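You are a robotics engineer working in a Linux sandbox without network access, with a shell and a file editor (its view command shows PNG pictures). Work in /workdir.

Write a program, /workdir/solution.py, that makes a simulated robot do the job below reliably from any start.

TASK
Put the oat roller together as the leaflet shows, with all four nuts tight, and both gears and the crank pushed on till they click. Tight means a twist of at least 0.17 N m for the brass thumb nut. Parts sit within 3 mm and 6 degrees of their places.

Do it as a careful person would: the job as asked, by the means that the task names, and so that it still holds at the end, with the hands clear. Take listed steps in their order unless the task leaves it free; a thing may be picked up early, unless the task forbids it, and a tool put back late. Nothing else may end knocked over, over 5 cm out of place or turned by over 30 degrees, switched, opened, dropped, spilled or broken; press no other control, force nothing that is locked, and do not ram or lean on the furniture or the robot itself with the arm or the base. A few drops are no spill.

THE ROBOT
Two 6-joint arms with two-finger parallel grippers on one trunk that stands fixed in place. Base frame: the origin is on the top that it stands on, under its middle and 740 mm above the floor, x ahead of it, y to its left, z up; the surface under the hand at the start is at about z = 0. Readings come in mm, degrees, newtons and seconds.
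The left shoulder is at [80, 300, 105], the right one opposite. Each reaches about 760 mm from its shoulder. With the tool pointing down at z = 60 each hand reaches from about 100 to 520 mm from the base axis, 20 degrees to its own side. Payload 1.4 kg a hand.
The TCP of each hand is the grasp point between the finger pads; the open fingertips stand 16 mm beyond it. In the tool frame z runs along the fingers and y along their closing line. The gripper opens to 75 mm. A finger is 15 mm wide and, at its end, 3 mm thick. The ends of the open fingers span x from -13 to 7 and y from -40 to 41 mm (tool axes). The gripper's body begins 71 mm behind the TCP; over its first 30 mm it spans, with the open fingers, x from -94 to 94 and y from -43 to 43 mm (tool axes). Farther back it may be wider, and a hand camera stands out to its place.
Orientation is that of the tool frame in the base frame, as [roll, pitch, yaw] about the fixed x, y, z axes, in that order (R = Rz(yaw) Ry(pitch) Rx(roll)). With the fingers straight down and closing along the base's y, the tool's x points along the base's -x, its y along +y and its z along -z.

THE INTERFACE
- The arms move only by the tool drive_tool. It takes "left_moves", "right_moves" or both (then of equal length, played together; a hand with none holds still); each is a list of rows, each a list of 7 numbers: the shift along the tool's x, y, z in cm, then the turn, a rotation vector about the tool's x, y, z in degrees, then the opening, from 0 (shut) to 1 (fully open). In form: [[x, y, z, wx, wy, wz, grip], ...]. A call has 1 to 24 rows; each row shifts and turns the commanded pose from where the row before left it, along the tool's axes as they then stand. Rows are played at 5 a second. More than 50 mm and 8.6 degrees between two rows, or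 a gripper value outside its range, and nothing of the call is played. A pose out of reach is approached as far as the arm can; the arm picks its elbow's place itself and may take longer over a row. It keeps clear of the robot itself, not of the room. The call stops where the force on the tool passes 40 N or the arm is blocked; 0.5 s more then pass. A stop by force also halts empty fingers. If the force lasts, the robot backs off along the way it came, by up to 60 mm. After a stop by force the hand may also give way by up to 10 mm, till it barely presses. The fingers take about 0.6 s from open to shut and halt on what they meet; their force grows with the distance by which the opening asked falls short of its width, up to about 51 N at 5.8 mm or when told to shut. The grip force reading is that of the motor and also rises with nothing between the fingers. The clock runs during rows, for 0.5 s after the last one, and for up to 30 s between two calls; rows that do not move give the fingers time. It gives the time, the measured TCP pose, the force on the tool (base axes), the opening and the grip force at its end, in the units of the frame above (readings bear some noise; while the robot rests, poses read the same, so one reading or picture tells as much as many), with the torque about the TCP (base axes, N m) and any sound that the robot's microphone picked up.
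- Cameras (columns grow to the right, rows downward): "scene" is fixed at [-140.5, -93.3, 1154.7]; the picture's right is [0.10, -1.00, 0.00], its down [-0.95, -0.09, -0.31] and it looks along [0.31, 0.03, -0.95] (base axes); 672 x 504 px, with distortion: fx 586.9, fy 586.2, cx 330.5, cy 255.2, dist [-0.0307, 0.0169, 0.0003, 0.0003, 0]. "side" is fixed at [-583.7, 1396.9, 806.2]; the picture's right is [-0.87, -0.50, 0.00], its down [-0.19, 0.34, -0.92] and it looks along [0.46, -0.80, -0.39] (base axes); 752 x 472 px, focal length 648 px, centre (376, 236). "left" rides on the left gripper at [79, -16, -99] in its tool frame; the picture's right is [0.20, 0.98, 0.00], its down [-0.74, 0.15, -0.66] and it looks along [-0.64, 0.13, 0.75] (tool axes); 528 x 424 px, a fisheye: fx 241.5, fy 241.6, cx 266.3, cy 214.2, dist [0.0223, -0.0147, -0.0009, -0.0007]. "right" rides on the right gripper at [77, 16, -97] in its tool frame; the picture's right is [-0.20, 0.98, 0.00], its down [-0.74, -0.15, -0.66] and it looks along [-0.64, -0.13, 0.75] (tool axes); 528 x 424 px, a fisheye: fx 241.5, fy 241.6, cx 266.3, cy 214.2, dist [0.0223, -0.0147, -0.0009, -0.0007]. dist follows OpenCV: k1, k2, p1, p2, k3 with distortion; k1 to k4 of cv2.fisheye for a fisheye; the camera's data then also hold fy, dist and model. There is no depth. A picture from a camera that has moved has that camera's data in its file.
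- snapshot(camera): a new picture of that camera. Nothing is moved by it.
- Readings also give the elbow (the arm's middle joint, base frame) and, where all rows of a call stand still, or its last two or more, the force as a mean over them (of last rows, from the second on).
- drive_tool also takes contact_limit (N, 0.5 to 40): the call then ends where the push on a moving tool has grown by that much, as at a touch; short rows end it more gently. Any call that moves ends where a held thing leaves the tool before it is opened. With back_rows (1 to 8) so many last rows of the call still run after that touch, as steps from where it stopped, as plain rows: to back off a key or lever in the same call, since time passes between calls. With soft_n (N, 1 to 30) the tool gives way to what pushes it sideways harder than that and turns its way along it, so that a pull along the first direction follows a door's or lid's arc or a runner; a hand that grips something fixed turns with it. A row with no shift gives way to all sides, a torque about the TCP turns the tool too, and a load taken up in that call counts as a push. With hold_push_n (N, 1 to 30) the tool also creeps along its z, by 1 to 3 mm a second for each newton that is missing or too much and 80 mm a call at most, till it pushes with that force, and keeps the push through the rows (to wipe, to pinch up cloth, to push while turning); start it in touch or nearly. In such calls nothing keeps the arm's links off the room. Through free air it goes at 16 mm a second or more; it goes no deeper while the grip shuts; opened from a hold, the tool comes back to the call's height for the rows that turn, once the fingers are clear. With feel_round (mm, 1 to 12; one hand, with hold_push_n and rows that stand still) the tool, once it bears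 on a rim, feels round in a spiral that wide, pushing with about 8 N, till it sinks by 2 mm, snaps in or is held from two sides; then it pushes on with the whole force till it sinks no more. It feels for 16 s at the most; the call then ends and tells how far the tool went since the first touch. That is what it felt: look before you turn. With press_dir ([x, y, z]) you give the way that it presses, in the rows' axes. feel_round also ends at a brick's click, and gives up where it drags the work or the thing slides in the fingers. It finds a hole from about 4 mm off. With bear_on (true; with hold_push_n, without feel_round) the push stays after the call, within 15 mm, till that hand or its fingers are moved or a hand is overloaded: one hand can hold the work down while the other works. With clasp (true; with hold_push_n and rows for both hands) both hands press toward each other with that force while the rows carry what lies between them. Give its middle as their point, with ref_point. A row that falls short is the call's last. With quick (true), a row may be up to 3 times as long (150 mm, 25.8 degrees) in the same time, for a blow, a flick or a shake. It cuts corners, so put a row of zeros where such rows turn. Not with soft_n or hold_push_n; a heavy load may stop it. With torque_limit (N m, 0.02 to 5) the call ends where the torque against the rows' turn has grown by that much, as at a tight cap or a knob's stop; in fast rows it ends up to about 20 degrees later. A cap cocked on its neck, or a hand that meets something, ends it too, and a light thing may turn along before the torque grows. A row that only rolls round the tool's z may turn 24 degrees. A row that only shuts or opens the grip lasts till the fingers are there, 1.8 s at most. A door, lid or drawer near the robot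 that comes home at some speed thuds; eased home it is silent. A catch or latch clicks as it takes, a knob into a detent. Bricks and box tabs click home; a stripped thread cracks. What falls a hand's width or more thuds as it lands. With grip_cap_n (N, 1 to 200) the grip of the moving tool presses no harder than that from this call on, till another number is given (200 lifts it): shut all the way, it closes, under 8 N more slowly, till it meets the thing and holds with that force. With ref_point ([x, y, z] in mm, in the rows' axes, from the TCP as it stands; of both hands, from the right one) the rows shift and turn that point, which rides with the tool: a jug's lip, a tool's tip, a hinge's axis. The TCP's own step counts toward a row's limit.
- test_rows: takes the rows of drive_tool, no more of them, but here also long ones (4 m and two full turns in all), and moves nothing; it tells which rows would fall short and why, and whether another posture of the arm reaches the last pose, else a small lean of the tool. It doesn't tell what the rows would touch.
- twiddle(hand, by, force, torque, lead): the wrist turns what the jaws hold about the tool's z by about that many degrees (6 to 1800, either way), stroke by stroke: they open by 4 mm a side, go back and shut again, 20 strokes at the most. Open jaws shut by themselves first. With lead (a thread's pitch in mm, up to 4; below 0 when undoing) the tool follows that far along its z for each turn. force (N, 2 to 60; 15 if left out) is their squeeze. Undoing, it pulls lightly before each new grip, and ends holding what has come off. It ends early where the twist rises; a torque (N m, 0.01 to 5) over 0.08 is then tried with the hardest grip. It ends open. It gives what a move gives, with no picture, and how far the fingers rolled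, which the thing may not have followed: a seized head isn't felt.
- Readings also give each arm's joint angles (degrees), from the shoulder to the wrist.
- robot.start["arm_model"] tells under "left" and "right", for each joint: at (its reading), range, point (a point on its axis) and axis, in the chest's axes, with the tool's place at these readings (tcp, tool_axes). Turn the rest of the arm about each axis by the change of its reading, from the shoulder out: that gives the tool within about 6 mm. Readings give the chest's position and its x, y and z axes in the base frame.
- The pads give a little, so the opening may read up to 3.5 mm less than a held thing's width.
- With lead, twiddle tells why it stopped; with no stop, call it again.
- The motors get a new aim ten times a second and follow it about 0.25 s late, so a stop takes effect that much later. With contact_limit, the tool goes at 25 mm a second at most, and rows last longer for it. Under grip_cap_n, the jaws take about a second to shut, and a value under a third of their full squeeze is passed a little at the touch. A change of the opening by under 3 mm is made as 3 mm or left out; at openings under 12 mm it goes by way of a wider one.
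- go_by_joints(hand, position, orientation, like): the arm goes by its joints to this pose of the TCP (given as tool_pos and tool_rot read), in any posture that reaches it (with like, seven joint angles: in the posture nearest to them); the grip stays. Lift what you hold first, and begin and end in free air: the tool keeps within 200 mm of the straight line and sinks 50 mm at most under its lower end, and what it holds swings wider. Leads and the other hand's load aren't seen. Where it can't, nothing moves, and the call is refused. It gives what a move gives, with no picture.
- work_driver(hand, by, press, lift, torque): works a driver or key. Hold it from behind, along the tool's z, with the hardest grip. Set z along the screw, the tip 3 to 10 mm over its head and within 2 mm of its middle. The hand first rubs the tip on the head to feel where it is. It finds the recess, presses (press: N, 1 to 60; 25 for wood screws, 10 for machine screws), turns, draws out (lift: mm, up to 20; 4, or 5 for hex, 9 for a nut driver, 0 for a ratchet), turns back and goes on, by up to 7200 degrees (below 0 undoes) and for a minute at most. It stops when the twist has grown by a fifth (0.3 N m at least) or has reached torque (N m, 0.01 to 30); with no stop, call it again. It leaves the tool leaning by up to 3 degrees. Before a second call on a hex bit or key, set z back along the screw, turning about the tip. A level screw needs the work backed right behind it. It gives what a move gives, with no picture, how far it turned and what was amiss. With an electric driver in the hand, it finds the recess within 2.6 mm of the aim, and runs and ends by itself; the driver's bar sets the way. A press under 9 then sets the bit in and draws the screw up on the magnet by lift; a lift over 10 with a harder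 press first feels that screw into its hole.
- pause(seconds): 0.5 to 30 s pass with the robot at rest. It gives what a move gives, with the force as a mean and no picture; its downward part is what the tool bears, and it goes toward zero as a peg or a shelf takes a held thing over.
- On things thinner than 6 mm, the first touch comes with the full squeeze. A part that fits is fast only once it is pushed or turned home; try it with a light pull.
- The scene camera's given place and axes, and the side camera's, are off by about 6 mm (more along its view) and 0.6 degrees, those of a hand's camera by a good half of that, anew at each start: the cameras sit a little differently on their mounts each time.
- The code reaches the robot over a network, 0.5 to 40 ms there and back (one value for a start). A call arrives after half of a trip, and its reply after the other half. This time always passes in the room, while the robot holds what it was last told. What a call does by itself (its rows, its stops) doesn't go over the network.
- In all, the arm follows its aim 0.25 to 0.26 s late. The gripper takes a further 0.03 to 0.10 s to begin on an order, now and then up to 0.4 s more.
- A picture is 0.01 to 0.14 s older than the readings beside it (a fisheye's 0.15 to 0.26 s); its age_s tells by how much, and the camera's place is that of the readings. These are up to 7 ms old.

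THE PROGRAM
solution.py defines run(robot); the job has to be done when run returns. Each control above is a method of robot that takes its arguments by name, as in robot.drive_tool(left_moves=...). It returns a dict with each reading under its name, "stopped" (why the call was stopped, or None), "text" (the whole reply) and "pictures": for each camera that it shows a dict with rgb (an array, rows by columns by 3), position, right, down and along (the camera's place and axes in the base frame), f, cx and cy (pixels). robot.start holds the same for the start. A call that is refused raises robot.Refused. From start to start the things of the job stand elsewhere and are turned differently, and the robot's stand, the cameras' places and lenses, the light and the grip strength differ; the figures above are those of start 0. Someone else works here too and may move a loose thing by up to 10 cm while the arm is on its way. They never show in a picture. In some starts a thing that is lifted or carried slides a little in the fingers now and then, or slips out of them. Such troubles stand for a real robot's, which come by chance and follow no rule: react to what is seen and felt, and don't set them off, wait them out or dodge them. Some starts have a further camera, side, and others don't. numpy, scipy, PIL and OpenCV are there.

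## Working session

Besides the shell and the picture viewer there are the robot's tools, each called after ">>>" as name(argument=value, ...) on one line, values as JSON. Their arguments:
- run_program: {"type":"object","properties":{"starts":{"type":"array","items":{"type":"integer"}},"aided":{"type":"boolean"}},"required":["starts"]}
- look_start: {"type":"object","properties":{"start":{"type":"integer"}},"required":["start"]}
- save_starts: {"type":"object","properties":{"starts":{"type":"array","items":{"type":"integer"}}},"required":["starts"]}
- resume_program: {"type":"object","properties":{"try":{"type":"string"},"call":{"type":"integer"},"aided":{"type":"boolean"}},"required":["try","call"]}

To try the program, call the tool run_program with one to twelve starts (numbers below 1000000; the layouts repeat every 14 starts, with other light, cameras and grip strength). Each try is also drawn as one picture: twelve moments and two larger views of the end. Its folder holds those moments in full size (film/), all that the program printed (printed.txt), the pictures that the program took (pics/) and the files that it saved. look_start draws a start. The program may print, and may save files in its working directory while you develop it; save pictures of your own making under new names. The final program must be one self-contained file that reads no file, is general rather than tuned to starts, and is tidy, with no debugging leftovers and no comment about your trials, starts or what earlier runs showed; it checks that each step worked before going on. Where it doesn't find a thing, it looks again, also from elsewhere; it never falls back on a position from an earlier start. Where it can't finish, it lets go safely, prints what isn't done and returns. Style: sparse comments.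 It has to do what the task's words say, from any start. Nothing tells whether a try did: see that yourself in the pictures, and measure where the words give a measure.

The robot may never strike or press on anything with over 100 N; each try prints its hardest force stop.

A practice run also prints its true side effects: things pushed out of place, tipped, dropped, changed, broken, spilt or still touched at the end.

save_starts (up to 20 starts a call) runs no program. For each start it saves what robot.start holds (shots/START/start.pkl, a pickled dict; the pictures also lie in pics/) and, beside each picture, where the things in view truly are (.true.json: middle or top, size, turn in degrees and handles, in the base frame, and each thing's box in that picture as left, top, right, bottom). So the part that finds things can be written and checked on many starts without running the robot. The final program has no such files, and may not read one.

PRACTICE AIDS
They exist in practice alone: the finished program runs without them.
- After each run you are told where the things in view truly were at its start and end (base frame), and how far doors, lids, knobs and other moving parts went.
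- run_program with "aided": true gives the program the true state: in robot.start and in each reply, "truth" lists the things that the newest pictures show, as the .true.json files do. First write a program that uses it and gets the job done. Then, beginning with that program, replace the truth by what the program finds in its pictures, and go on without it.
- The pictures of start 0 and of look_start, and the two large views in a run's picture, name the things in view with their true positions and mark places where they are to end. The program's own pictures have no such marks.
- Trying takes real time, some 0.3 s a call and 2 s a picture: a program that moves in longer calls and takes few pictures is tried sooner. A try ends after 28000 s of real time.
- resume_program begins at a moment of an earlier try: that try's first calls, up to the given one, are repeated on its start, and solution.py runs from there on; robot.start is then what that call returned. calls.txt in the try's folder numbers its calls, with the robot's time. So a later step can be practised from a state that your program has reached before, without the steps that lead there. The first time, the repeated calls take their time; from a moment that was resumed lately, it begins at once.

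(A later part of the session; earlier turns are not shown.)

```bash
cd /workdir; cat src/g_plan.py src/h_marm.py
```

```text
# ---------------------------------------------------------------- keeping clear

def beads(a, b, radius, count):
    return np.c_[np.linspace(a, b, count), np.full(count, radius)]


LINK_BALLS = ((1, beads((0, 0, 130), (0, 0, 225), 38, 3)), (2, beads((0, 0, 0), (-50, 0, 10), 52, 2)),
              (2, beads((-60, 0, 50), (-60, 0, 245), 38, 6)), (3, beads((0, 0, 0), (0, 0, 74), 42, 3)),
              (3, beads((-55, 0, 74), (-55, 0, 74), 42, 1)))
FIXED_BALLS = np.vstack([beads((0, 0, 5), (0, 0, 25), 48, 2), beads((0, 0, 65), (0, 0, 65), 38, 1),
                         beads((0, 0, 75), (-165, 0, 600), 28, 22), beads((-70, 0, 560), (-110, 0, 780), 80, 4)]
                        + [beads((60, y, 10), (75, y, 110), 52, 4) for y in (-300, 300)])
FOOT_PLATES = np.array([(x, s * y, 4) for s in (-1, 1) for x in range(22, 103, 8) for y in range(200, 401, 8)], float)


def arm_balls(arm, q, hand=True):
    """Centres (..., n, 3) and radii (n) of the spheres round an arm and what it holds."""
    F = arm.links(q, False)
    sets = [(F[k], balls) for k, balls in LINK_BALLS]
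    if hand:
        tool = F[5] @ shift(*TCP_FROM_WRIST)
        sets.append((tool, hand_shape(5 * int(np.ceil(arm.grip / 5)), arm.chain.sign).balls))
        sets += [(tool @ t.rel, t.shape.balls) for t in arm.world.things if t.parent is arm]
    return np.concatenate([apply(T, b[:, :3]) for T, b in sets], -2), np.concatenate([b[:, 3] for _, b in sets])


class Room:
    """Everything that one arm must keep clear of. `extra` holds (shape, pose) pairs that are not there yet."""

    def __init__(self, arm, skip=(), extra=(), alone=False, slack=0.0):
        self.arm, self.slack, world = arm, slack, arm.world
        solids = [(t.shape, t.pose) for t in world.things if t not in skip and not t.lost and t.parent is not arm]
        P = np.vstack([FOOT_PLATES] + [apply(T, shape.skin[0]) for shape, T in solids + list(extra)])
        P = P[P[:, 2] > 2]
        self.points = P[np.argsort(P[:, 1])]
        self.columns, self.tree = self.points.T.copy(), cKDTree(self.points, balanced_tree=False)
        others = [] if alone else [np.column_stack(arm_balls(h, h.q)) for h in world.hands if h is not arm]
        self.balls = np.vstack([FIXED_BALLS] + [b + [0, 0, 0, 12] for b in others])
        self.walls = [inv(t.pose)[0] - [0, 0, 0, 230] for t in world.of('leaflet') if not t.lost]

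    def ball_gaps(self, q):
        return self.gaps_round(*arm_balls(self.arm, q))

    def gaps_round(self, C, r):
        d = C[..., 2].copy()
        for group, reach in ((r > 25, 75), (r <= 25, 45)):
            d[..., group] = np.minimum(d[..., group], self.tree.query(C[..., group, :], distance_upper_bound=reach)[0])
        for wall in self.walls:
            d = np.minimum(d, -(C @ wall[:3] + wall[3]))
        flat = C.reshape(-1, 3)
        near = self.balls[cKDTree(flat, balanced_tree=False).query(self.balls[:, :3], distance_upper_bound=160)[0] < self.balls[:, 3] + r.max() + 20]
        if len(near):
            d = np.minimum(d, (cdist(flat, near[:, :3]) - near[:, 3]).min(1).reshape(d.shape))
        for k in range(4):
            d[..., 13:] = np.minimum(d[..., 13:], np.linalg.norm(C[..., 13:, :] - C[..., k, None, :], axis=-1) - r[k] - 8)
        return np.minimum(d - r, 20)

    def hand_gap(self, T, opening):
        """The least room (mm) round the hand at T; its body counts as nearer than its fingers."""
        shape, I = hand_shape(round(opening), self.arm.chain.sign), inv(T)
        extra = np.where(np.arange(len(shape.solids)) < 6, 0.0, 4.0)
        corners = apply(T, shape.hull)
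        low, high = corners.min(0) - 14, corners.max(0) + 14
        gaps = [corners[:, 2].min() - 4 * (shape.hull[corners[:, 2].argmin(), 2] < -20), 12.0]
        x, _, z = strip = self.columns[:, slice(*np.searchsorted(self.columns[1], (low[1], high[1])))]
        P = apply(I, strip.T[(x > low[0]) & (x < high[0]) & (z > low[2])])
        P = P[shape.near(P, 14)]
        if len(P):
            gaps.append((shape.depth(P) - extra).min())
        gaps += [-(corners @ wall[:3] + wall[3]).max() for wall in self.walls]
        return min(gaps)

    def crowding(self, poses, opening):
        """A cost for passing through these tool poses; infinite if something is in the way."""
        room, least = 12.0, 1 - self.slack
        for T in poses:
            room = min(room, self.hand_gap(T, opening))
            if room < least:
                return np.inf
        C, r = arm_balls(self.arm, self.arm.joints_for(poses, False)[0], False)
        room, covers = min(room, self.gaps_round(C, r).min()), hand_shape(round(opening), self.arm.chain.sign).balls
        for T, links in zip(poses, C):
            balls = np.vstack([self.balls, np.c_[links[:4], r[:4]]])
            room = min(room, (cdist(balls[:, :3], apply(T, covers[:, :3])) - balls[:, 3:] - covers[:, 3]).min())
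        return 4 / (max(room, 1) + 1) - 0.3 + max(1 - room, 0) if room >= least else np.inf

    def best(self, paths, costs, opening, patience=60):
        """Of some paths (n, k, 4, 4) of the tool, the cheapest one that can be followed: (cost, index)."""
        costs = costs + strain(self.arm, paths, self.slack).max(1)
        found = (np.inf, None)
        for i in np.argsort(costs)[:patience]:
            if costs[i] >= found[0] - 0.1:
                break
            cost = costs[i] + self.crowding(paths[i], opening)
            if cost < found[0]:
                found = (cost, i)
        return found

    def raised(self, q, lift, pull):
        """The posture q with the wrist lifted and drawn toward a middle distance."""
        foot = self.arm.chain.foot
        w = self.arm.chain.frames(q)[3][:3, 3] - foot
        r = w[0] * np.cos(np.radians(q[0])) + w[1] * np.sin(np.radians(self.arm.chain.sign * q[0])) - 20
        w = np.array([r + pull * (210 - r), w[2] + lift])
        d, fore = np.clip(np.linalg.norm(w), 150, 505), np.hypot(*FORE)
        elbow = np.arccos((d * d - UPPER ** 2 - fore ** 2) / (2 * UPPER * fore))
        shoulder = np.degrees(np.arctan2(*w) - np.arctan2(fore * np.sin(elbow), UPPER + fore * np.cos(elbow)))
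        elbow = np.degrees(elbow) + STRAIGHT
        return np.clip([q[0], shoulder, elbow, q[1:4].sum() - shoulder - elbow, q[4], q[5]], Q_LOW + 4, Q_HIGH - 4)

    def route(self, a, b):
        """Joint waypoints from a to b that keep clear, or None."""
        ends = self.ball_gaps(np.array([a, b]))
        places = arm_balls(self.arm, np.array([a, b]))[0]

        def shortfall(Q, margin):
            C, r = arm_balls(self.arm, Q)
            need = [gaps - 2 + 0.2 * np.maximum(np.linalg.norm(C - c, axis=-1) - 45, 0) for gaps, c in zip(ends, places)]
            return np.max(np.minimum(np.minimum(*need), margin) - self.gaps_round(C, r))

        def clear(p, q, margin):
            key = frozenset((p.tobytes(), q.tobytes())), margin
            if key not in tried:
                Q = np.linspace(p, q, int(span(p, q) / 14) + 2)
                tried[key] = all(shortfall(part, margin) <= 0 for part in (Q[2::5], Q) if len(part))
            return tried[key]

        def span(p, q):
            return np.abs(p - q) @ [6.5, 6, 5, 3.5, 2.5, 1.8]

        def length(way):
            return sum(map(span, way, way[1:]))

        def exits(q, margin):
            T = self.arm.chain.forward(q)
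            asides = [T @ shift(z=-50)] + [moved(T, rz(a)[:3, :3] @ (45, 0, 15)) for a in range(0, 360, 45)]
            steps = [[q, p] for p, room in zip(*self.arm.chain.inverse(np.array(asides))) if room > 2]
            found = []
            for way in [[q]] + steps:
                if len(found) < 10 and clear(q, way[-1], margin):
                    lifted = [self.raised(way[-1], lift, pull) for lift in (40, 90, 150, 230) for pull in (0, 0.35, 1)]
                    found += [way] + [way + [p] for p in lifted if clear(way[-1], p, margin)]
            return found

        tried, rng = {}, np.random.default_rng(0)
        for margin in (16, 6):
            if clear(a, b, margin):
                return np.array([a, b])
            ups = exits(a, margin), exits(b, margin)
            if not all(ups):
                continue
            ways = sorted((p + q[::-1] for p, q in product(*ups)), key=length)
            for way in ways[:60] + ways[60::3]:
                if all(clear(p, q, margin) for p, q in zip(way, way[1:])):
                    return np.array(way)
            for _ in range(150):
                p, q = (up[rng.integers(len(up))] for up in ups)
                between = p[-1] + rng.random(6) * (q[-1] - p[-1]) + rng.normal(size=6) * [8, 0, 0, 25, 25, 25]
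                between = self.raised(between, rng.uniform(0, 150), rng.random())
                if clear(p[-1], between, margin) and clear(q[-1], between, margin):
                    return np.array(p + [between] + q[::-1])
        return None


def strain(arm, poses, slack=0.0):
    """A cost for tool poses near the joints' limits; infinite beyond them."""
    margin = arm.joints_for(poses, False)[1]
    return np.where(margin > 3 - slack, 8 / np.maximum(margin, 2.5), np.inf)


# ---------------------------------------------------------------- ways to hold things

class Grip:
    def __init__(self, tool, centre, width, cost):
        self.tool, self.centre, self.width, self.cost = tool, np.array(centre, float), width, cost

    def opening(self, spare):
        return max(self.width + 2 * spare, 13)


def grips(centre, closing, width, leans, depth, cost=0.0, flips=(0, 180)):
    """Grips from above (along the thing's -z), the contact `depth` beyond the TCP."""
    anchor = pose(np.array([np.cross(closing, (0, 0, -1)), closing, (0, 0, -1)]).T, centre)
    return [Grip(anchor @ rz(flip) @ ry(lean) @ shift(z=-depth), centre, width, cost + (lean / 55) ** 2)
            for flip in flips for lean in leans]


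@lru_cache(None)
def grips_of(kind):
    X, Y, leans = (1, 0, 0), (0, 1, 0), (-55, -47, -40, -30, -15, 0, 15, 30, 45)
    out = []
    if kind == 'frame':
        for y, z in ((-38, 68), (-26, 66), (0, 71), (26, 66), (38, 68)):
            out += grips((0, y, z), X, 15.8, leans, 7.5, abs(y) / 30)
    elif kind == 'box':
        out = grips((0, -70.5, 22), X, 18.8, leans, 7) + grips((0, -74.5, 23), X, 18.8, leans, 9, 0.5)
        for a in (-1, 1):
            out += grips((a * 26.8, 0, 35.5), X, 4.4, leans, 11.5, 0.6)
            for x, flip in ((-1.8, 0), (1.8, 180)):
                out += grips((x, a * 56.2, 36.5), Y, 4.4, (-20,), 12, 1.0, (flip,))
    elif kind in ROLLERS:
        for x, (depth, cost) in product((-8, 0, 8), ((8, 0), (12.5, 0.6))):
            out += grips((x, 0, 0), Y, 31, leans, depth, cost + abs(x) / 30)
        out += grips((0, 0, 12), X, 60, (-15, 0, 15), 12, 0.8) + grips((0, 0, 13.5), X, 60, (-45, -38, -28, 28), 13.5, 1.0)
    elif kind == 'bar':
        for az in range(0, 180, 15):
            out += grips((0, 0, 16.5), rz(az)[:3, 0], 4.8, (-15, 0, 15), 11.8, 0, (0,))
            out += grips((0, 0, 18), rz(az)[:3, 0], 4.8, (-45, -38, -28, 28), 13, 0.2, (0,))
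    elif kind == 'nut':
        out = grips((0, 0, 9.5), X, 23.5, leans[3:-1], 10, 0, (0,)) + grips((0, 0, 11), X, 23.5, leans, 13, 0.3, (0,))
    elif kind in ROUND:
        width = 35 if kind == 'white gear' else 27.5
        out = grips((0, 0, 7.5), X, width, leans[3:-1], 12, 0, (0,)) + grips((0, 0, 9), X, width, leans, 13.5, 0.3, (0,))
    elif kind == 'crank':
        lying = [grips((14, -z, 0), X, 6, leans, 10, z / 50) for z in (24, 32)] + [grips((40, -55, 0), Y, 22, leans, 9, 1)]
        for g, side in product(sum(lying, []), (90, -90)):
            turned = rx(90) if side > 0 else rx(90) @ ry(180) @ shift(-2 * g.centre[0])
            out.append(Grip(turned @ g.tool, apply(turned, g.centre), g.width, g.cost))
    elif kind == 'hopper':
        for k in (-20, 0, 20):
            out += grips((k, 44.5, 71.5), Y, 3, leans, 11.5, abs(k) / 30) + grips((52.5, k, 71.5), X, 3, leans, 11.5, 0.2 + abs(k) / 30)
    elif kind == 'lid':
        for az in range(0, 180, 15):
            out += grips((0, 0, 24), rz(az)[:3, 0], 25, leans, 8, 0, (0,))
    elif kind == 'base':
        for at, az in product(STUDS, range(0, 360, 30)):
            out += grips((*at, 100), rz(az)[:3, 0], 5.8, (-60, -45, -30, -15, 0), 2, 0, (0,))
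    own = shape_of(kind).skin[0]
    return [g for g in out if hand_shape(round(g.width + 1.6)).clears(apply(inv(g.tool), own), 0.1)]


@lru_cache(None)
def symmetries(kind):
    if kind in ROLLERS:
        return rx(np.arange(0, 360, 10.0))
    return rz(np.arange(0, 360, 15.0 if kind in ROUND else 180.0 if kind in ('bar', 'hopper', 'lid') else 360.0))


# ---------------------------------------------------------------- moving an arm

UP = np.array([0.0, 0.0, 1.0])
STIFFNESS = np.array([300, 440, 400, 11, 14.5, 11]) * np.pi / 180


class Trouble(Exception):
    """A step did not work; it may be tried again."""


class Arm(ArmModel):
    """`aim` is the commanded pose as far as it is known, `target` the readings it should lead to."""

    def __init__(self, robot, world, side):
        super().__init__(world, side)
        self.robot, self.clicked, self.hold, self.place = robot, False, None, None
        self.read(robot.start)
        self.target, self.aim, self.grip = self.q, self.chain.forward(self.q), self.opening
        self.push = None

    def read(self, reply):
        R = Rotation.from_euler('xyz', reply[self.side + '_tool_rot'], degrees=True).as_matrix()
        self.q = self.chain.inverse(pose(R, reply[self.side + '_tool_pos']))[0]
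        self.opening, self.squeeze = reply[self.side + '_opening'], reply[self.side + '_finger_force']
        self.force = np.array(reply.get(self.side + '_mean force', reply[self.side + '_force']), float)
        self.torque = np.array(reply[self.side + '_wrist_torque'], float)
        self.stopped = reply.get('stopped')
        self.clicked |= any(sound in line for line in reply.get('text', '').split('\n') if 'heard' in line for sound in ('snap', 'click'))
        self.note(reply)  #D

    @property
    def held(self):
        return next((t for t in self.world.things if t.parent is self), None)

    def give(self, q, push=None):
        """How far the soft joints must be aimed beyond q to carry the load and put a (point, force) on it."""
        loads = [push] if push else []
        if self.held and self.load:
            loads.append((apply(self.held.rel, self.held.shape.middle), self.load * UP))
        return sum((self.chain.effort(q, *load) for load in loads), np.zeros(np.shape(q))) / STIFFNESS

    def resync(self):
        self.target, self.push = self.q, None
        self.aim = self.chain.forward(self.q + self.give(self.q))

    def play(self, aims, grips, **options):
        rows, stride = [], 3 if options.get('quick') else 1
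        for B, grip in zip(aims, grips):
            d, a = gap(self.aim, B)
            count, A = int(max(d / 48, a / 8.3) / stride) + 1, self.aim
            for k in range(count):
                C = blend(A, B, (k + 1) / count)
                step, self.aim = twist_of(inv(self.aim) @ C), C
                rows.append([*map(float, step[3:] / 10), *map(float, np.degrees(step[:3])), min(grip, 75) / 75])
        self.grip = grips[-1]
        calls = -(-len(rows) // 24)
        for k in range(calls):
            part = rows[k * len(rows) // calls:(k + 1) * len(rows) // calls]
            reply = self.robot.drive_tool(**{self.side + '_moves': part}, **options)
            self.read(reply)
            if self.held and self.load and self.opening < max(self.hold.width - 6, 0.8):
                self.lose()
            if self.stopped or 'out of reach' in reply['text']:
                self.stopped = self.stopped or 'out of reach'
                self.resync()
                return False
        return True

    def lose(self):
        thing, self.load = self.held, 0.0
        self.world.put_on_table(thing, moved(thing.pose, -thing.middle[2] * UP), 30, 30)
        thing.lost = True
        self.resync()
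        raise Trouble('the %s slipped out of the fingers' % thing.kind)

    def follow(self, way, pace=35, trust=0.5, push=None, grip=None, rest=2, **options):
        """Goes through joint waypoints; in free air, `trust` of the remaining error is learnt."""
        way = [self.target, *way]
        Q = np.vstack([np.linspace(a, b, int(np.abs(a - b).max()) + 2) for a, b in zip(way, way[1:])])
        share = np.linspace(0, 1, len(Q))[:, None]
        Q = Q + share * self.give(Q, push) + (1 - share) * self.give(Q, self.push)
        T = self.chain.forward(Q)
        turns = np.degrees(np.linalg.norm(log_rot(np.swapaxes(T[:-1, :3, :3], 1, 2) @ T[1:, :3, :3]), axis=1))
        time = np.cumsum(np.r_[0, np.maximum(np.linalg.norm(np.diff(T[:, :3, 3], axis=0), axis=1) / pace,
                                             turns / (20 if options.get('quick') else min(7.5, pace / 2))) + 1e-9])
        count = int(time[-1] + 1 + 1.2 * (time[-1] > 1))
        speed = np.minimum(np.minimum(np.arange(count), np.arange(count)[::-1]) + 1, 2.0)
        at = np.cumsum(speed) / speed.sum() * time[-1]
        aims = self.chain.forward(np.stack([np.interp(at, time, joint) for joint in Q.T], -1))
        aims = [*aims, *[aims[-1]] * rest]
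        self.target, self.push = way[-1], push
        if not self.play(aims, [self.grip if grip is None else grip] * len(aims), **options):
            return False
        self.aim = blend(self.aim, self.chain.forward(self.q + self.give(self.q, push)), trust)
        return True

    def line(self, T, pace=12, **options):
        A = self.tool_at(self.target)
        count = int(max(gap(A, T)) / 5) + 1
        Q, margin = self.joints_for(np.array([blend(A, T, (k + 1) / count) for k in range(count)]))
        if margin.min() < -3:
            raise Trouble('a pose is out of reach')
        return self.follow(np.clip(Q, Q_LOW - 1, Q_HIGH + 1), pace, **options)

    def retreat(self, distance=36):
        """Draws the hand back along its fingers, as far as the joints allow."""
        ways = [self.pose @ shift(z=-distance * k) for k in (1, 0.8, 0.6)] + [moved(self.pose, distance * k * UP) for k in (0.7, 0.4)]
        for T in ways:
            if self.joints_for(T)[1] > -2.5:
                return self.line(T, 8)

    def settle(self, T, point, free=UP, within=0.35):
        """Brings a point of the tool frame to where T has it; along `free` a larger error is let pass."""
        for _ in range(5):
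            error = apply(self.pose, point) - apply(T, point)
            if np.linalg.norm(error - 0.65 * free * (error @ free)) < within and gap(self.pose, T)[1] < 0.5:
                break
            self.line(T, trust=0.6)
        log('settle', np.round(error, 2))  #D

    def travel(self, q, grip=None):
        self.grip = max(self.grip, grip or 0)
        way = Room(self).route(self.target, q)
        if way is None:
            raise Trouble('no clear way for the %s arm' % self.side)
        if not self.follow(way[1:], 32 if self.held else 42, grip=grip):
            raise Trouble('the %s arm was stopped on its way: %s' % (self.side, self.stopped))

    def fingers(self, opening, **options):
        return self.play([self.aim] * 2, [opening] * 2, **options)

    def picture(self):
        self.forget_play(np.exp(-np.abs(self.q - self.seen_at).max() / 15))
        self.seen_at = self.q
        return self.robot.snapshot(camera=self.side)['pictures'][self.side]

    def look(self, view=None):
        self.view = view or View(self.picture())
        before = self.camera  #D
        for _ in range(1 if self.settled else 2):
            tracks = self.world.observe(self, self.view, None, self.held is None and self.opening > 12)
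            self.looks += sum(t.quality > 0.5 for t in tracks) > 2
        self.drawn(tracks, before)  #D
```

```bash
cd /workdir; cat src/i_a_scout.py src/i_job.py
```

```text
# ---------------------------------------------------------------- keeping track of things

PARKED = (-20, 70, 80, 90, 0)
LOOKOUTS = (((-15, 75, 82, 60, 110), (5, 60, -50)), ((15, 45, 82, 60, 110), (35, -20)), ((-15, 75, 82, 120, -110), (110, 50, -10)))


def flat_axes(thing):
    return pose(thing.pose[:3, :3].T, thing.shape.middle)


class Scout:
    def __init__(self, robot):
        self.robot, self.world = robot, World()
        self.arms = [Arm(robot, self.world, side) for side in ('left', 'right')]
        self.scene = FixedEye(self.world, robot.start['pictures']['scene'])
        self.base, self.table, self.tried, self.reserved = self.world.of('base')[0], None, None, []

    def loose(self, *kinds):
        """The parts that still lie about, of some kinds or of all."""
        return [t for t in self.world.of(*(kinds or SEATS)) if t.parent is None and not t.lost]

    def park(self, arm, avoid=None):
        """Puts an arm up out of the way, and clear of the spheres `avoid`."""
        parked, room = np.abs(arm.target[1:] - PARKED).max() < 2, Room(arm)

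        def space(yaw):
            C, r = arm_balls(arm, np.r_[yaw, PARKED])
            if room.ball_gaps(np.r_[yaw, PARKED][None]).min() < 15:
                return -np.inf
            return 0 if avoid is None else min((cdist(C, avoid[0]) - r[:, None] - avoid[1])[5:].min(), 70)

        yaw = max([arm.target[0]] * int(parked) + [-15, -40, 10, -65, 35, -90], key=space)
        if not parked or yaw != arm.target[0]:
            arm.travel(np.r_[yaw, PARKED])

    def go(self, arm, q, grip=None):
        for other in self.arms:
            if other is not arm:
                self.park(other, arm_balls(arm, q))
        arm.travel(q, grip)

    def shoot(self, eye):
        if eye is self.scene:
            shot = Shot(self.world, eye, self.robot.snapshot(camera='scene')['pictures']['scene'])
            self.world.observe(eye, shot.view)
            scene_log(self, shot)  #D
        else:
            shot = Shot(self.world, eye, eye.picture())
            eye.look(shot.view)
        return shot

    def find(self, things, shots, area, least=0.66):
        for thing in things:
            thing.lost = True
        Chart(self.world, [shot for shot in shots if shot.eye.settled], area).find(things, least)
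        log('find', *['%s %s' % (t.kind, '--' if t.lost else '%s %d %.2f' % (np.round(t.pose[:2, 3]), yaw_of(t.pose), t.sure)) for t in things])  #D
        return not any(thing.lost for thing in things)

    def survey(self):
        shots = [] if self.scene.settled else [Shot(self.world, self.scene, self.robot.start['pictures']['scene'])]
        for arm in self.arms:
            arm.follow([np.r_[arm.q[0], PARKED[:4], arm.q[5]], np.r_[-45, PARKED]], 42)
        shots.append(self.shoot(self.scene))
        self.scene.settled = True
        self.find(self.world.things, shots, EVERYWHERE, 0.88)
        for thing in self.world.known:
            self.world.tie(thing, self.scene)
        self.search(self.world.things, shots)
        corners = [apply(t.pose, t.shape.hull) for t in self.world.things] + [FOOT_PLATES, [(-48, 0, 0)]]
        self.table = ConvexHull(np.vstack(corners)[:, :2]).equations
        for thing in self.world.of(*TWO_WAYS):
            if thing.sure < 0.2:
                self.refind(thing, shots)

    def search(self, things, shots):
        """Looks over the whole table, from more and more places, until these things are found."""
        for posture, yaws in LOOKOUTS:
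            for arm, yaw in product(self.arms, yaws):
                q = np.r_[yaw, posture]
                if Room(arm, alone=True).ball_gaps(q[None]).min() > 15:
                    self.go(arm, q, 75)
                    shots.append(self.shoot(arm))
            if self.find(things, shots, EVERYWHERE):
                return
        raise Trouble('not found: ' + ', '.join(thing.kind for thing in things if thing.lost))

    def vantage(self, spot, distance, shun=None):
        """Brings a hand's camera to where it sees a spot well, from another side than `shun`; returns the arm."""
        views = (rz(np.arange(0, 360, 30.0))[:, None] @ ry(np.arange(12, 70, 14.0)) @ rx(180)).reshape(-1, 4, 4)
        views = (views[:, None] @ rz(np.arange(0, 360, 45.0))).reshape(-1, 4, 4)
        cost = 4 * (1 + views[:, 2, 2]) + (0 if shun is None else 4 * np.maximum(views[:, :3, 2] @ unit(spot - shun) - 0.6, 0))
        found = []
        for arm in self.arms:
            G = shift(*spot) @ views @ shift(z=-distance) @ rx(-15) @ inv(arm.mount)
            Q = arm.joints_for(G, False)[0]
            total, i = Room(arm, alone=True).best(G[:, None], cost + np.abs(Q - arm.q).sum(1) / 300 + 9 * (G[:, 2, 3] < 105), 110, 200)
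            if i is not None:
                found.append((total, arm, Q[i]))
        if not found:
            raise Trouble('a place cannot be looked at')
        _, arm, q = min(found, key=lambda f: f[0])
        self.go(arm, q, 75)
        return arm

    def refind(self, thing, shots=()):
        """Looks for a thing round its last place, and then everywhere."""
        spot, shun, shots = thing.middle, None, list(shots)
        things = [thing, *self.world.of(*ROLLERS)] if thing.kind == 'cradle' else [thing]
        area = spot[:2] - 240, spot[:2] + 240
        if not shots:
            shots.append(self.shoot(self.scene))
            self.find(things, shots, area, 0.8)
        for _ in range(2):
            arm = self.vantage(spot if thing.lost else thing.middle, 300 if thing.lost else 230, shun)
            shun, thing.lost = arm.camera[:3, 3], True
            shots.append(self.shoot(arm))
            if self.find(things, shots, area) and thing.sure > 0.15:
                return
        if thing.lost:
            self.search(things, shots)

    def review(self):
        """Finds anew what is lost, or no longer shows where it was."""
        view, gone = self.shoot(self.scene).view, [t for t in self.world.things if t.lost]
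        for thing in self.loose() + [self.base]:
            if thing.match is not None:
                gone += [thing] * (thing.match < min(0.3, thing.shown - 0.2))
                thing.shown = thing.match
        for thing in gone:
            log('GONE', thing.kind, thing.lost, thing.match, np.round(thing.middle))  #D
            if any(t.parent is thing for t in self.world.things):
                self.world.widen(self.scene, view, thing, [spread((0, 0, k / 3), (k, k, 0)) for k in (6, 15, 40)], flat_axes(thing))
            else:
                self.refind(thing)

    def sight(self, arm, thing):
        arm.look()
        free = thing.kind not in ROUND
        self.world.widen(arm, arm.view, thing, [spread((0, 0, free * k / 1.5), (k, k, 0)) for k in (4, 11)], flat_axes(thing))
        if (thing.match or 0) < 0.38:
            thing.lost = not any(t.parent is thing for t in self.world.things)
            raise Trouble('the %s is not where it was' % thing.kind)


# ---------------------------------------------------------------- carrying things

TIP = np.array([0.0, 0.0, 15.5])


class Place:
    """Where a thing is to go: it comes in against `out` and first meets its seat `entry` before the goal.

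    It is let go `short` of the goal, leaning by `lean`; `play` is how far from the goal it may come to rest."""

    def __init__(self, goal, entry=0.0, play=None, out=UP, lean=(0, 0, 0), short=0.0, turns=None, push=0.0):
        self.goal, self.entry, self.play, self.out = goal, entry, play, np.array(out, float)
        self.lean, self.short, self.turns, self.push = np.array(lean, float), short, turns, push

    def on(self, T):
        return Place(T @ self.goal, self.entry, self.play, T[:3, :3] @ self.out, T[:3, :3] @ self.lean, self.short, self.turns, self.push)

    def left(self, T):
        return (T[:3, 3] - self.goal[:3, 3]) @ self.out

    def at(self, distance, goal=None):
        return moved(self.goal if goal is None else goal, self.out * distance)

    def goals(self, kind):
        return self.goal @ (symmetries(kind) if self.turns is None else self.turns)

    def paths(self, G):
        free = self.at(self.short, G)
        return np.stack([free, self.at(self.entry / 2, G), free @ shift(z=-18), free @ shift(z=-36), self.at(self.entry + 16, G)], -3)


def shaft_seat(y, x, end, rest, **more):
    return Place(shift(x, y, SHAFT_Z) @ rest, end - x, spread(0.6, (0.5, 0.5, 0.5)), (1, 0, 0), **more)


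SEATS = {
    'frame': [Place(shift(STUD_X, 0, PLATE), STUD_TOP - PLATE, spread((0.1, 0.1, 0.8), (0.8, 0.6, 0.1)), lean=(2, 0, 0)).on(rz(a))
              for a in (0, 180)],
    'box': [Place(shift(0, 0.3, PLATE), FRAME_TOP - PLATE, spread((0.1, 0.1, 1), (1, 1, 0.1)), lean=(0, 2, 0), short=5.5)],
    'fluted roller': [Place(shift(0, -ROLLER_Y, SHAFT_Z), 21, spread((0.1, 0.2, 0.5), (0.7, 0.5, 0.2)))],
    'black roller': [Place(shift(0, ROLLER_Y, SHAFT_Z), 21, spread((0.1, 0.2, 0.5), (0.7, 0.5, 0.2)))],
    'bar': [Place(shift(a * STUD_X, 0, FRAME_TOP), STUD_TOP - FRAME_TOP, spread((0.2, 0.2, 0.7), (0.5, 0.5, 0.1)),
                  lean=(0.7 * a, 0, 0), short=5.5) for a in (-1, 1)],
    'nut': [Place(shift(*at, BAR_TOP), STUD_TOP - BAR_TOP, spread(0.3, (0.2, 0.2, 0.2)), short=6) for at in STUDS],
    'white gear': [shaft_seat(ROLLER_Y, 48, 60, ry(90), push=16)],
    'brass gear': [shaft_seat(-ROLLER_Y, 48, 74, ry(90), push=16)],
    'crank': [shaft_seat(-ROLLER_Y, 61, 74, np.eye(4), turns=rx(np.arange(-105, 106, 15.0)))],
    'hopper': [Place(shift(0, 0, BAR_TOP), 11, spread((0.2, 0.2, 1), (0.8, 0.8, 0.2)))],
    'lid': [Place(shift(0, 0, BAR_TOP + 70), 6, spread((0.2, 0.2, 1.5), (1.2, 1.2, 0.2)))]}


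def pick_paths(G):
    return np.stack([G, G @ shift(z=-18), G @ shift(z=-42), moved(G, 22 * UP)], -3)


def slant(paths):
    """A cost for a tilted closing line; infinite where the hand would dip into the table."""
    low = apply(paths[:, 0], hand_shape(20, 1.0).hull)[..., 2].min(-1)
    return np.where(low > -4, 0.6 * paths[:, 0, 2, 1] ** 2, np.inf)


def wrench(room, poses, force):
    """A cost for what a push with the fingertips asks of the soft wrist."""
    arm = room.arm
    torque = np.abs(arm.chain.effort(arm.joints_for(poses, False)[0], TIP, force)[..., 3:]).max(-1)
    return np.where(torque < 3 + room.slack / 5, torque ** 2 / 2, np.inf)


def touches(spot, out, toward, azimuths, leans, opening=0):
    """Tool poses whose foremost fingertip corner touches a spot on a face that looks along `out`."""
    side = unit(np.cross(toward, out))
    frame = pose(np.array([np.cross(side, -out), side, -out]).T, spot)
    G = frame @ rz(np.array(azimuths, float))[:, None, None] @ ry(np.array(leans, float))[:, None] @ rz(np.arange(0, 360, 15.0))
    G, tips = G.reshape(-1, 4, 4), hand_shape(opening).hull
    tips = apply(G, tips[tips[:, 2] > 15]) - spot
    weight = np.exp(-(tips @ out))[..., None]
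    contact = (tips * weight).sum(1) / weight.sum(1)
    return moved(G, -contact + (contact @ out - (tips @ out).min(1))[:, None] * out)


class Choices:
    """What each grip would cost one arm at one end of a carry; the exact cost is worked out on demand."""

    def __init__(self, room, grips, paths, spares, costs=0.0):
        self.room, self.grips, self.paths, self.spares, self.known = room, grips, paths, spares, {}
        self.costs = costs + slant(paths.reshape(-1, *paths.shape[2:])).reshape(paths.shape[:2])
        self.bound = (self.costs + strain(room.arm, paths, room.slack).max(-1)).min(1)

    def exact(self, i):
        """Cost, index of the path, and the room to leave beside each finger."""
        if i not in self.known:
            for k, spare in enumerate(self.spares):
                cost, j = self.room.best(self.paths[i], self.costs[i], self.grips[i].opening(spare))
                self.known[i] = cost + k, j, spare
                if j is not None:
                    break
        return self.known[i]

    def some(self, count):
        """The cheaper of the ways that work."""
        order = [i for i in np.argsort(self.bound + [g.cost for g in self.grips]) if self.bound[i] < np.inf]
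        return list(islice((Way(self, i) for i in order if self.exact(i)[0] < np.inf), count))


class Way:
    """How one arm uses one grip at one end of a carry."""

    def __init__(self, choices, i):
        self.arm, self.grip = choices.room.arm, choices.grips[i]
        cost, self.index, self.spare = choices.exact(i)
        self.cost, self.path, self.swept = cost + self.grip.cost, choices.paths[i][self.index], np.zeros((0, 4))

    @property
    def zone(self):
        """Spheres round the room that it needs."""
        arm, hand = self.arm, hand_shape(round(self.grip.opening(self.spare)), self.arm.chain.sign).balls
        C, r = arm_balls(arm, arm.joints_for(self.path[0], False)[0], False)
        return np.vstack([np.c_[C, r], self.swept, *[placed(T, hand) for T in self.path]])


def placed(T, balls):
    return np.c_[apply(T, balls[:, :3]), balls[:, 3]]


def by_cost(ways):
    return sorted(ways, key=lambda way: way.cost)


def pick_choices(room, kind, T, grips):
    tools = np.array([g.tool for g in grips])[:, None]
    return Choices(room, grips, pick_paths(T @ symmetries(kind) @ tools), (6, 3))


def place_choices(room, kind, place, grips):
    goals = place.goals(kind)
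    G = goals @ np.array([g.tool for g in grips])[:, None]
    costs = wrench(room, G, -place.push * place.out) if place.push else 0.0
    return Choices(room, grips, place.paths(G), (3.5, 2), costs + 2 * (place.turns is not None) * (1 - goals[:, 2, 2]))


def cheapest(first, second):
    """The way to pick whose grip serves both ends of a carry best, in a list that is empty if there is none."""
    own = np.array([g.cost for g in first.grips])
    bound, found = own + first.bound + second.bound, []
    for i in np.argsort(bound):
        least = found[0].cost if found else np.inf
        if bound[i] >= least - 0.3:
            break
        cost = own[i] + second.exact(i)[0]
        if cost + first.bound[i] < least and cost + first.exact(i)[0] < least:
            found = [Way(first, i)]
            found[0].cost += second.exact(i)[0]
    return found


class Hands(Scout):
    """Picking up and putting down."""

    def grasp(self, thing, way):
        arm, grip, turn = way.arm, way.grip, symmetries(thing.kind)[way.index]
        tool, centre, self.tried = turn @ grip.tool, apply(turn, grip.centre), grip
        log('PICK', thing.kind, arm.side, np.round(thing.pose[:3, 3]), 'tool z', np.round((thing.pose @ tool)[:3, 2], 2), 'x', np.round((thing.pose @ tool)[:3, 0], 2), 'centre', grip.centre, 'cost', round(grip.cost, 2), round(way.cost, 2), way.spare)  #D
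        self.go(arm, arm.joints_for(thing.pose @ tool @ shift(z=-42))[0], grip.opening(way.spare))
        self.world.loosen(thing, spread((0, 0, thing.kind not in ROUND), (1, 1, 0)), flat_axes(thing))
        self.sight(arm, thing)
        arm.line(thing.pose @ tool @ shift(z=-18))
        self.sight(arm, thing)
        arm.line(thing.pose @ tool, 8)
        arm.settle(thing.pose @ tool, apply(inv(tool), centre), within=0.6)
        arm.hold = Grip(tool, centre, grip.width, grip.cost)

    def pick(self, thing, way):
        self.grasp(thing, way)
        arm, grip, tool, centre = way.arm, way.grip, way.arm.hold.tool, way.arm.hold.centre
        if thing.pose[2, 3] < 30:
            thing.stood = thing.pose
        self.world.hand_over(thing, arm)
        arm.fingers(0)
        log('closed', arm.opening, 'for', grip.width, 'rel', np.round(twist_of(inv(tool) @ inv(thing.rel)) * [57.3, 57.3, 57.3, 1, 1, 1], 1))  #D
        if not max(grip.width - 4.5, 0.8) < arm.opening < grip.width + 2.5:
            self.let_go(arm, max(grip.opening(way.spare), arm.opening + 6), None)
            thing.lost = True
            raise Trouble('the grip on the %s failed' % thing.kind)
        axes = pose(tool[:3, :3], centre)
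        self.world.loosen(thing, spread((1.5, 0.5, 1.5), (0.4, 1.5, 0.4)), axes)
        self.world.pin(thing, inv(tool), spread((0.5, 20, 0.5), (20, 0.2, 20)), axes)
        arm.load = WEIGHT.get(thing.kind, 0.3)
        arm.line(moved(arm.pose, 22 * UP), 8, rest=2)
        self.check_hold(arm, 1.0)

    def check_hold(self, arm, slip):
        """Sees how the held thing lies in the fingers now; True if it has slid."""
        thing, sd = arm.held, spread((0.4, 1.5, 0.8), (1, 0.1, 1))
        before, axes = thing.rel, pose(inv(thing.rel)[:3, :3], arm.hold.centre)
        self.world.loosen(thing, slip * sd, axes)
        arm.look()
        self.world.widen(arm, arm.view, thing, (4 * sd, 8 * sd), axes)
        log('in hand', np.round(twist_of(inv(arm.hold.tool) @ inv(thing.rel)) * [57.3, 57.3, 57.3, 1, 1, 1], 1), thing.match, 'F', arm.force, arm.torque)  #D
        return max(gap(before @ axes, thing.rel @ axes)) > 3.5

    def let_go(self, arm, opening, parent):
        thing = arm.held
        self.world.hand_over(thing, parent)
        arm.load, arm.push, arm.target = 0.0, None, arm.q
        arm.play([arm.chain.forward(arm.q)] * 3, [arm.grip, opening, opening])
        self.world.loosen(thing, spread(0.7, 0.7))
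        arm.retreat()

    def carry(self, arm, place):
        """Brings the held thing to just before its place; returns the goal chosen and the room beside the fingers."""
        thing, arm.place = arm.held, place
        for _ in range(3):
            grip = Grip(inv(thing.rel), arm.hold.centre, arm.hold.width, 0)
            cost, j, spare = place_choices(Room(arm, alone=True, slack=2.5), thing.kind, place, [grip]).exact(0)
            if j is None:
                raise Trouble('the %s cannot be put in place as it is held' % thing.kind)
            turn = inv(place.goal) @ place.goals(thing.kind)[j]
            log('CARRY', thing.kind, round(cost, 1), 'tool z', np.round((place.goal @ turn @ grip.tool)[:3, 2], 2))  #D
            self.go(arm, arm.joints_for(place.at(place.entry + 16) @ turn @ grip.tool)[0])
            if not self.check_hold(arm, 1.5):
                break
        return turn, spare

    def set_down(self, arm, T):
        thing, place = arm.held, Place(T, 8 * (arm.held.kind in ROLLERS))
        turn, spare = self.carry(arm, place)
        arm.line(place.at(5) @ turn @ inv(thing.rel))
        arm.line(place.at(-1.5) @ turn @ inv(thing.rel), 3, trust=0)
        self.let_go(arm, arm.hold.opening(spare), None)
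        self.world.put_on_table(thing, T if thing.kind in ROLLERS else T @ turn, 2, 3)
        self.sight(arm, thing)

    def insert(self, arm, locate):
        """Feeds the held thing a little way into the place that `locate` gives from what is known."""
        thing = arm.held
        turn, spare = self.carry(arm, locate())
        for offset in ((0, 0), (0, 0), (1, 0), (-1, 0), (0, 1), (0, -1), (1.5, 1.2), (-1.5, -1.2), (1.5, -1.2), (-1.5, 1.2)):
            for _ in range(2):
                place = locate()
                T = place.at(place.entry + 3) @ turn @ inv(thing.rel)
                arm.line(T, 6)
                self.check_hold(arm, 0.3)
                place = locate()
                if gap(T @ thing.rel, place.at(place.entry + 3) @ turn)[0] < 1.5:
                    break
            T = moved(place.at(place.entry + 2.5), place.goal[:3, :2] @ offset if thing.kind != 'crank' else place.goal[:3, 1:3] @ offset)
            T = T @ turn @ inv(thing.rel)
            arm.line(T)
            arm.settle(T, thing.rel[:3, 3], place.out)
            before, depth = arm.force, min(5.0, place.entry - place.short - 1.5 * bool(place.short))
            arm.line(moved(T, -place.out * (2.5 + depth)), 1.5, trust=0, rest=2)
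            left = place.left(thing.pose)
            log('bite', offset, 'left', round(left, 1), 'of', place.entry, 'F', arm.force - before, arm.torque, 'off', self.off(thing, place, turn))  #D
            if left < place.entry - depth + 1.9 and (arm.force - before) @ place.out < 5:
                return turn, spare
            arm.line(T, 3, trust=0)
        raise Trouble('the %s does not go in' % thing.kind)

    def slide(self, arm, place, turn, end, lean=0.0):
        """Slides the held thing on until it is `end` from its goal, freeing it where it catches; True if it got there."""
        thing, left = arm.held, None
        side = unit(np.cross(place.out, (0.1, 1, 0.1)))
        for k in range(7):
            wander = lean + 1.2 * min(k, 1) * rotvec(2.4 * k * place.out) @ side
            tool = moved(place.goal, wander) @ turn @ inv(thing.rel)
            if k:
                arm.line(place.at(min(left + 2.5, place.entry - 2), tool), 3, trust=0)
            arm.line(place.at(end - 1.5, tool), 5, trust=0, contact_limit=6 + k)
            if k % 3 == 2:
                self.check_hold(arm, 0.7)
            left = place.left(thing.pose)
            log('slide', k, 'F', arm.force, arm.torque, 'off', self.off(thing, place, turn), arm.stopped)  #D
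            if left < end + 1.6:
                return True
        return False

    def off(self, thing, place, turn):  #D
        return np.round(twist_of(inv(place.goal @ turn) @ thing.pose) * [57.3, 57.3, 57.3, 1, 1, 1], 1)  #D

    def press(self, thing, place, spots, forces, opening=0):
        """Presses a thing on toward its place with the fingertips, at one of some spots (in its frame), till it clicks."""
        found = []
        for arm, spot in product(self.arms, spots):
            G = touches(apply(thing.pose, spot), place.out, (0.1, 0.3, 1), range(0, 360, 30), (0, 12, 24, 36, 48), opening)
            room, paths = Room(arm, alone=True), np.stack([moved(G, d * place.out) for d in (3, 14, 30)], 1)
            cost, i = room.best(paths, wrench(room, G, -min(forces[-1], 18) * place.out) + 3 * (1 + G[:, :3, 2] @ place.out), opening, 200)
            if i is not None:
                found.append((cost, arm, inv(thing.pose) @ G[i]))
        if not found:
            raise Trouble('the %s cannot be pressed home' % thing.kind)
        _, arm, tool = min(found, key=lambda f: f[0])
        log('PRESS', thing.kind, arm.side, _, np.round((thing.pose @ tool)[:3, 2], 2), place.left(thing.pose))  #D
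        self.go(arm, arm.joints_for(place.at(30, thing.pose @ tool))[0], opening)
        arm.look()
        arm.line(place.at(3, thing.pose @ tool))
        T = place.at(-place.left(thing.pose), thing.pose @ tool)
        self.push(arm, T, TIP, place.out, forces)
        arm.line(place.at(30, T))
        return arm

    def push(self, arm, T, point, out, forces):
        arm.clicked = False
        for force in forces:
            went = arm.line(T, 3, trust=0, push=(point, -force * out), rest=3)
            log('push', force, 'F', round(arm.force @ out, 1), arm.force, arm.torque, 'off', apply(arm.pose, point) - apply(T, point), round(gap(arm.pose, T)[1], 1), arm.clicked)  #D
            if arm.clicked or not went:
                break
        arm.line(T, 3, trust=0)
```

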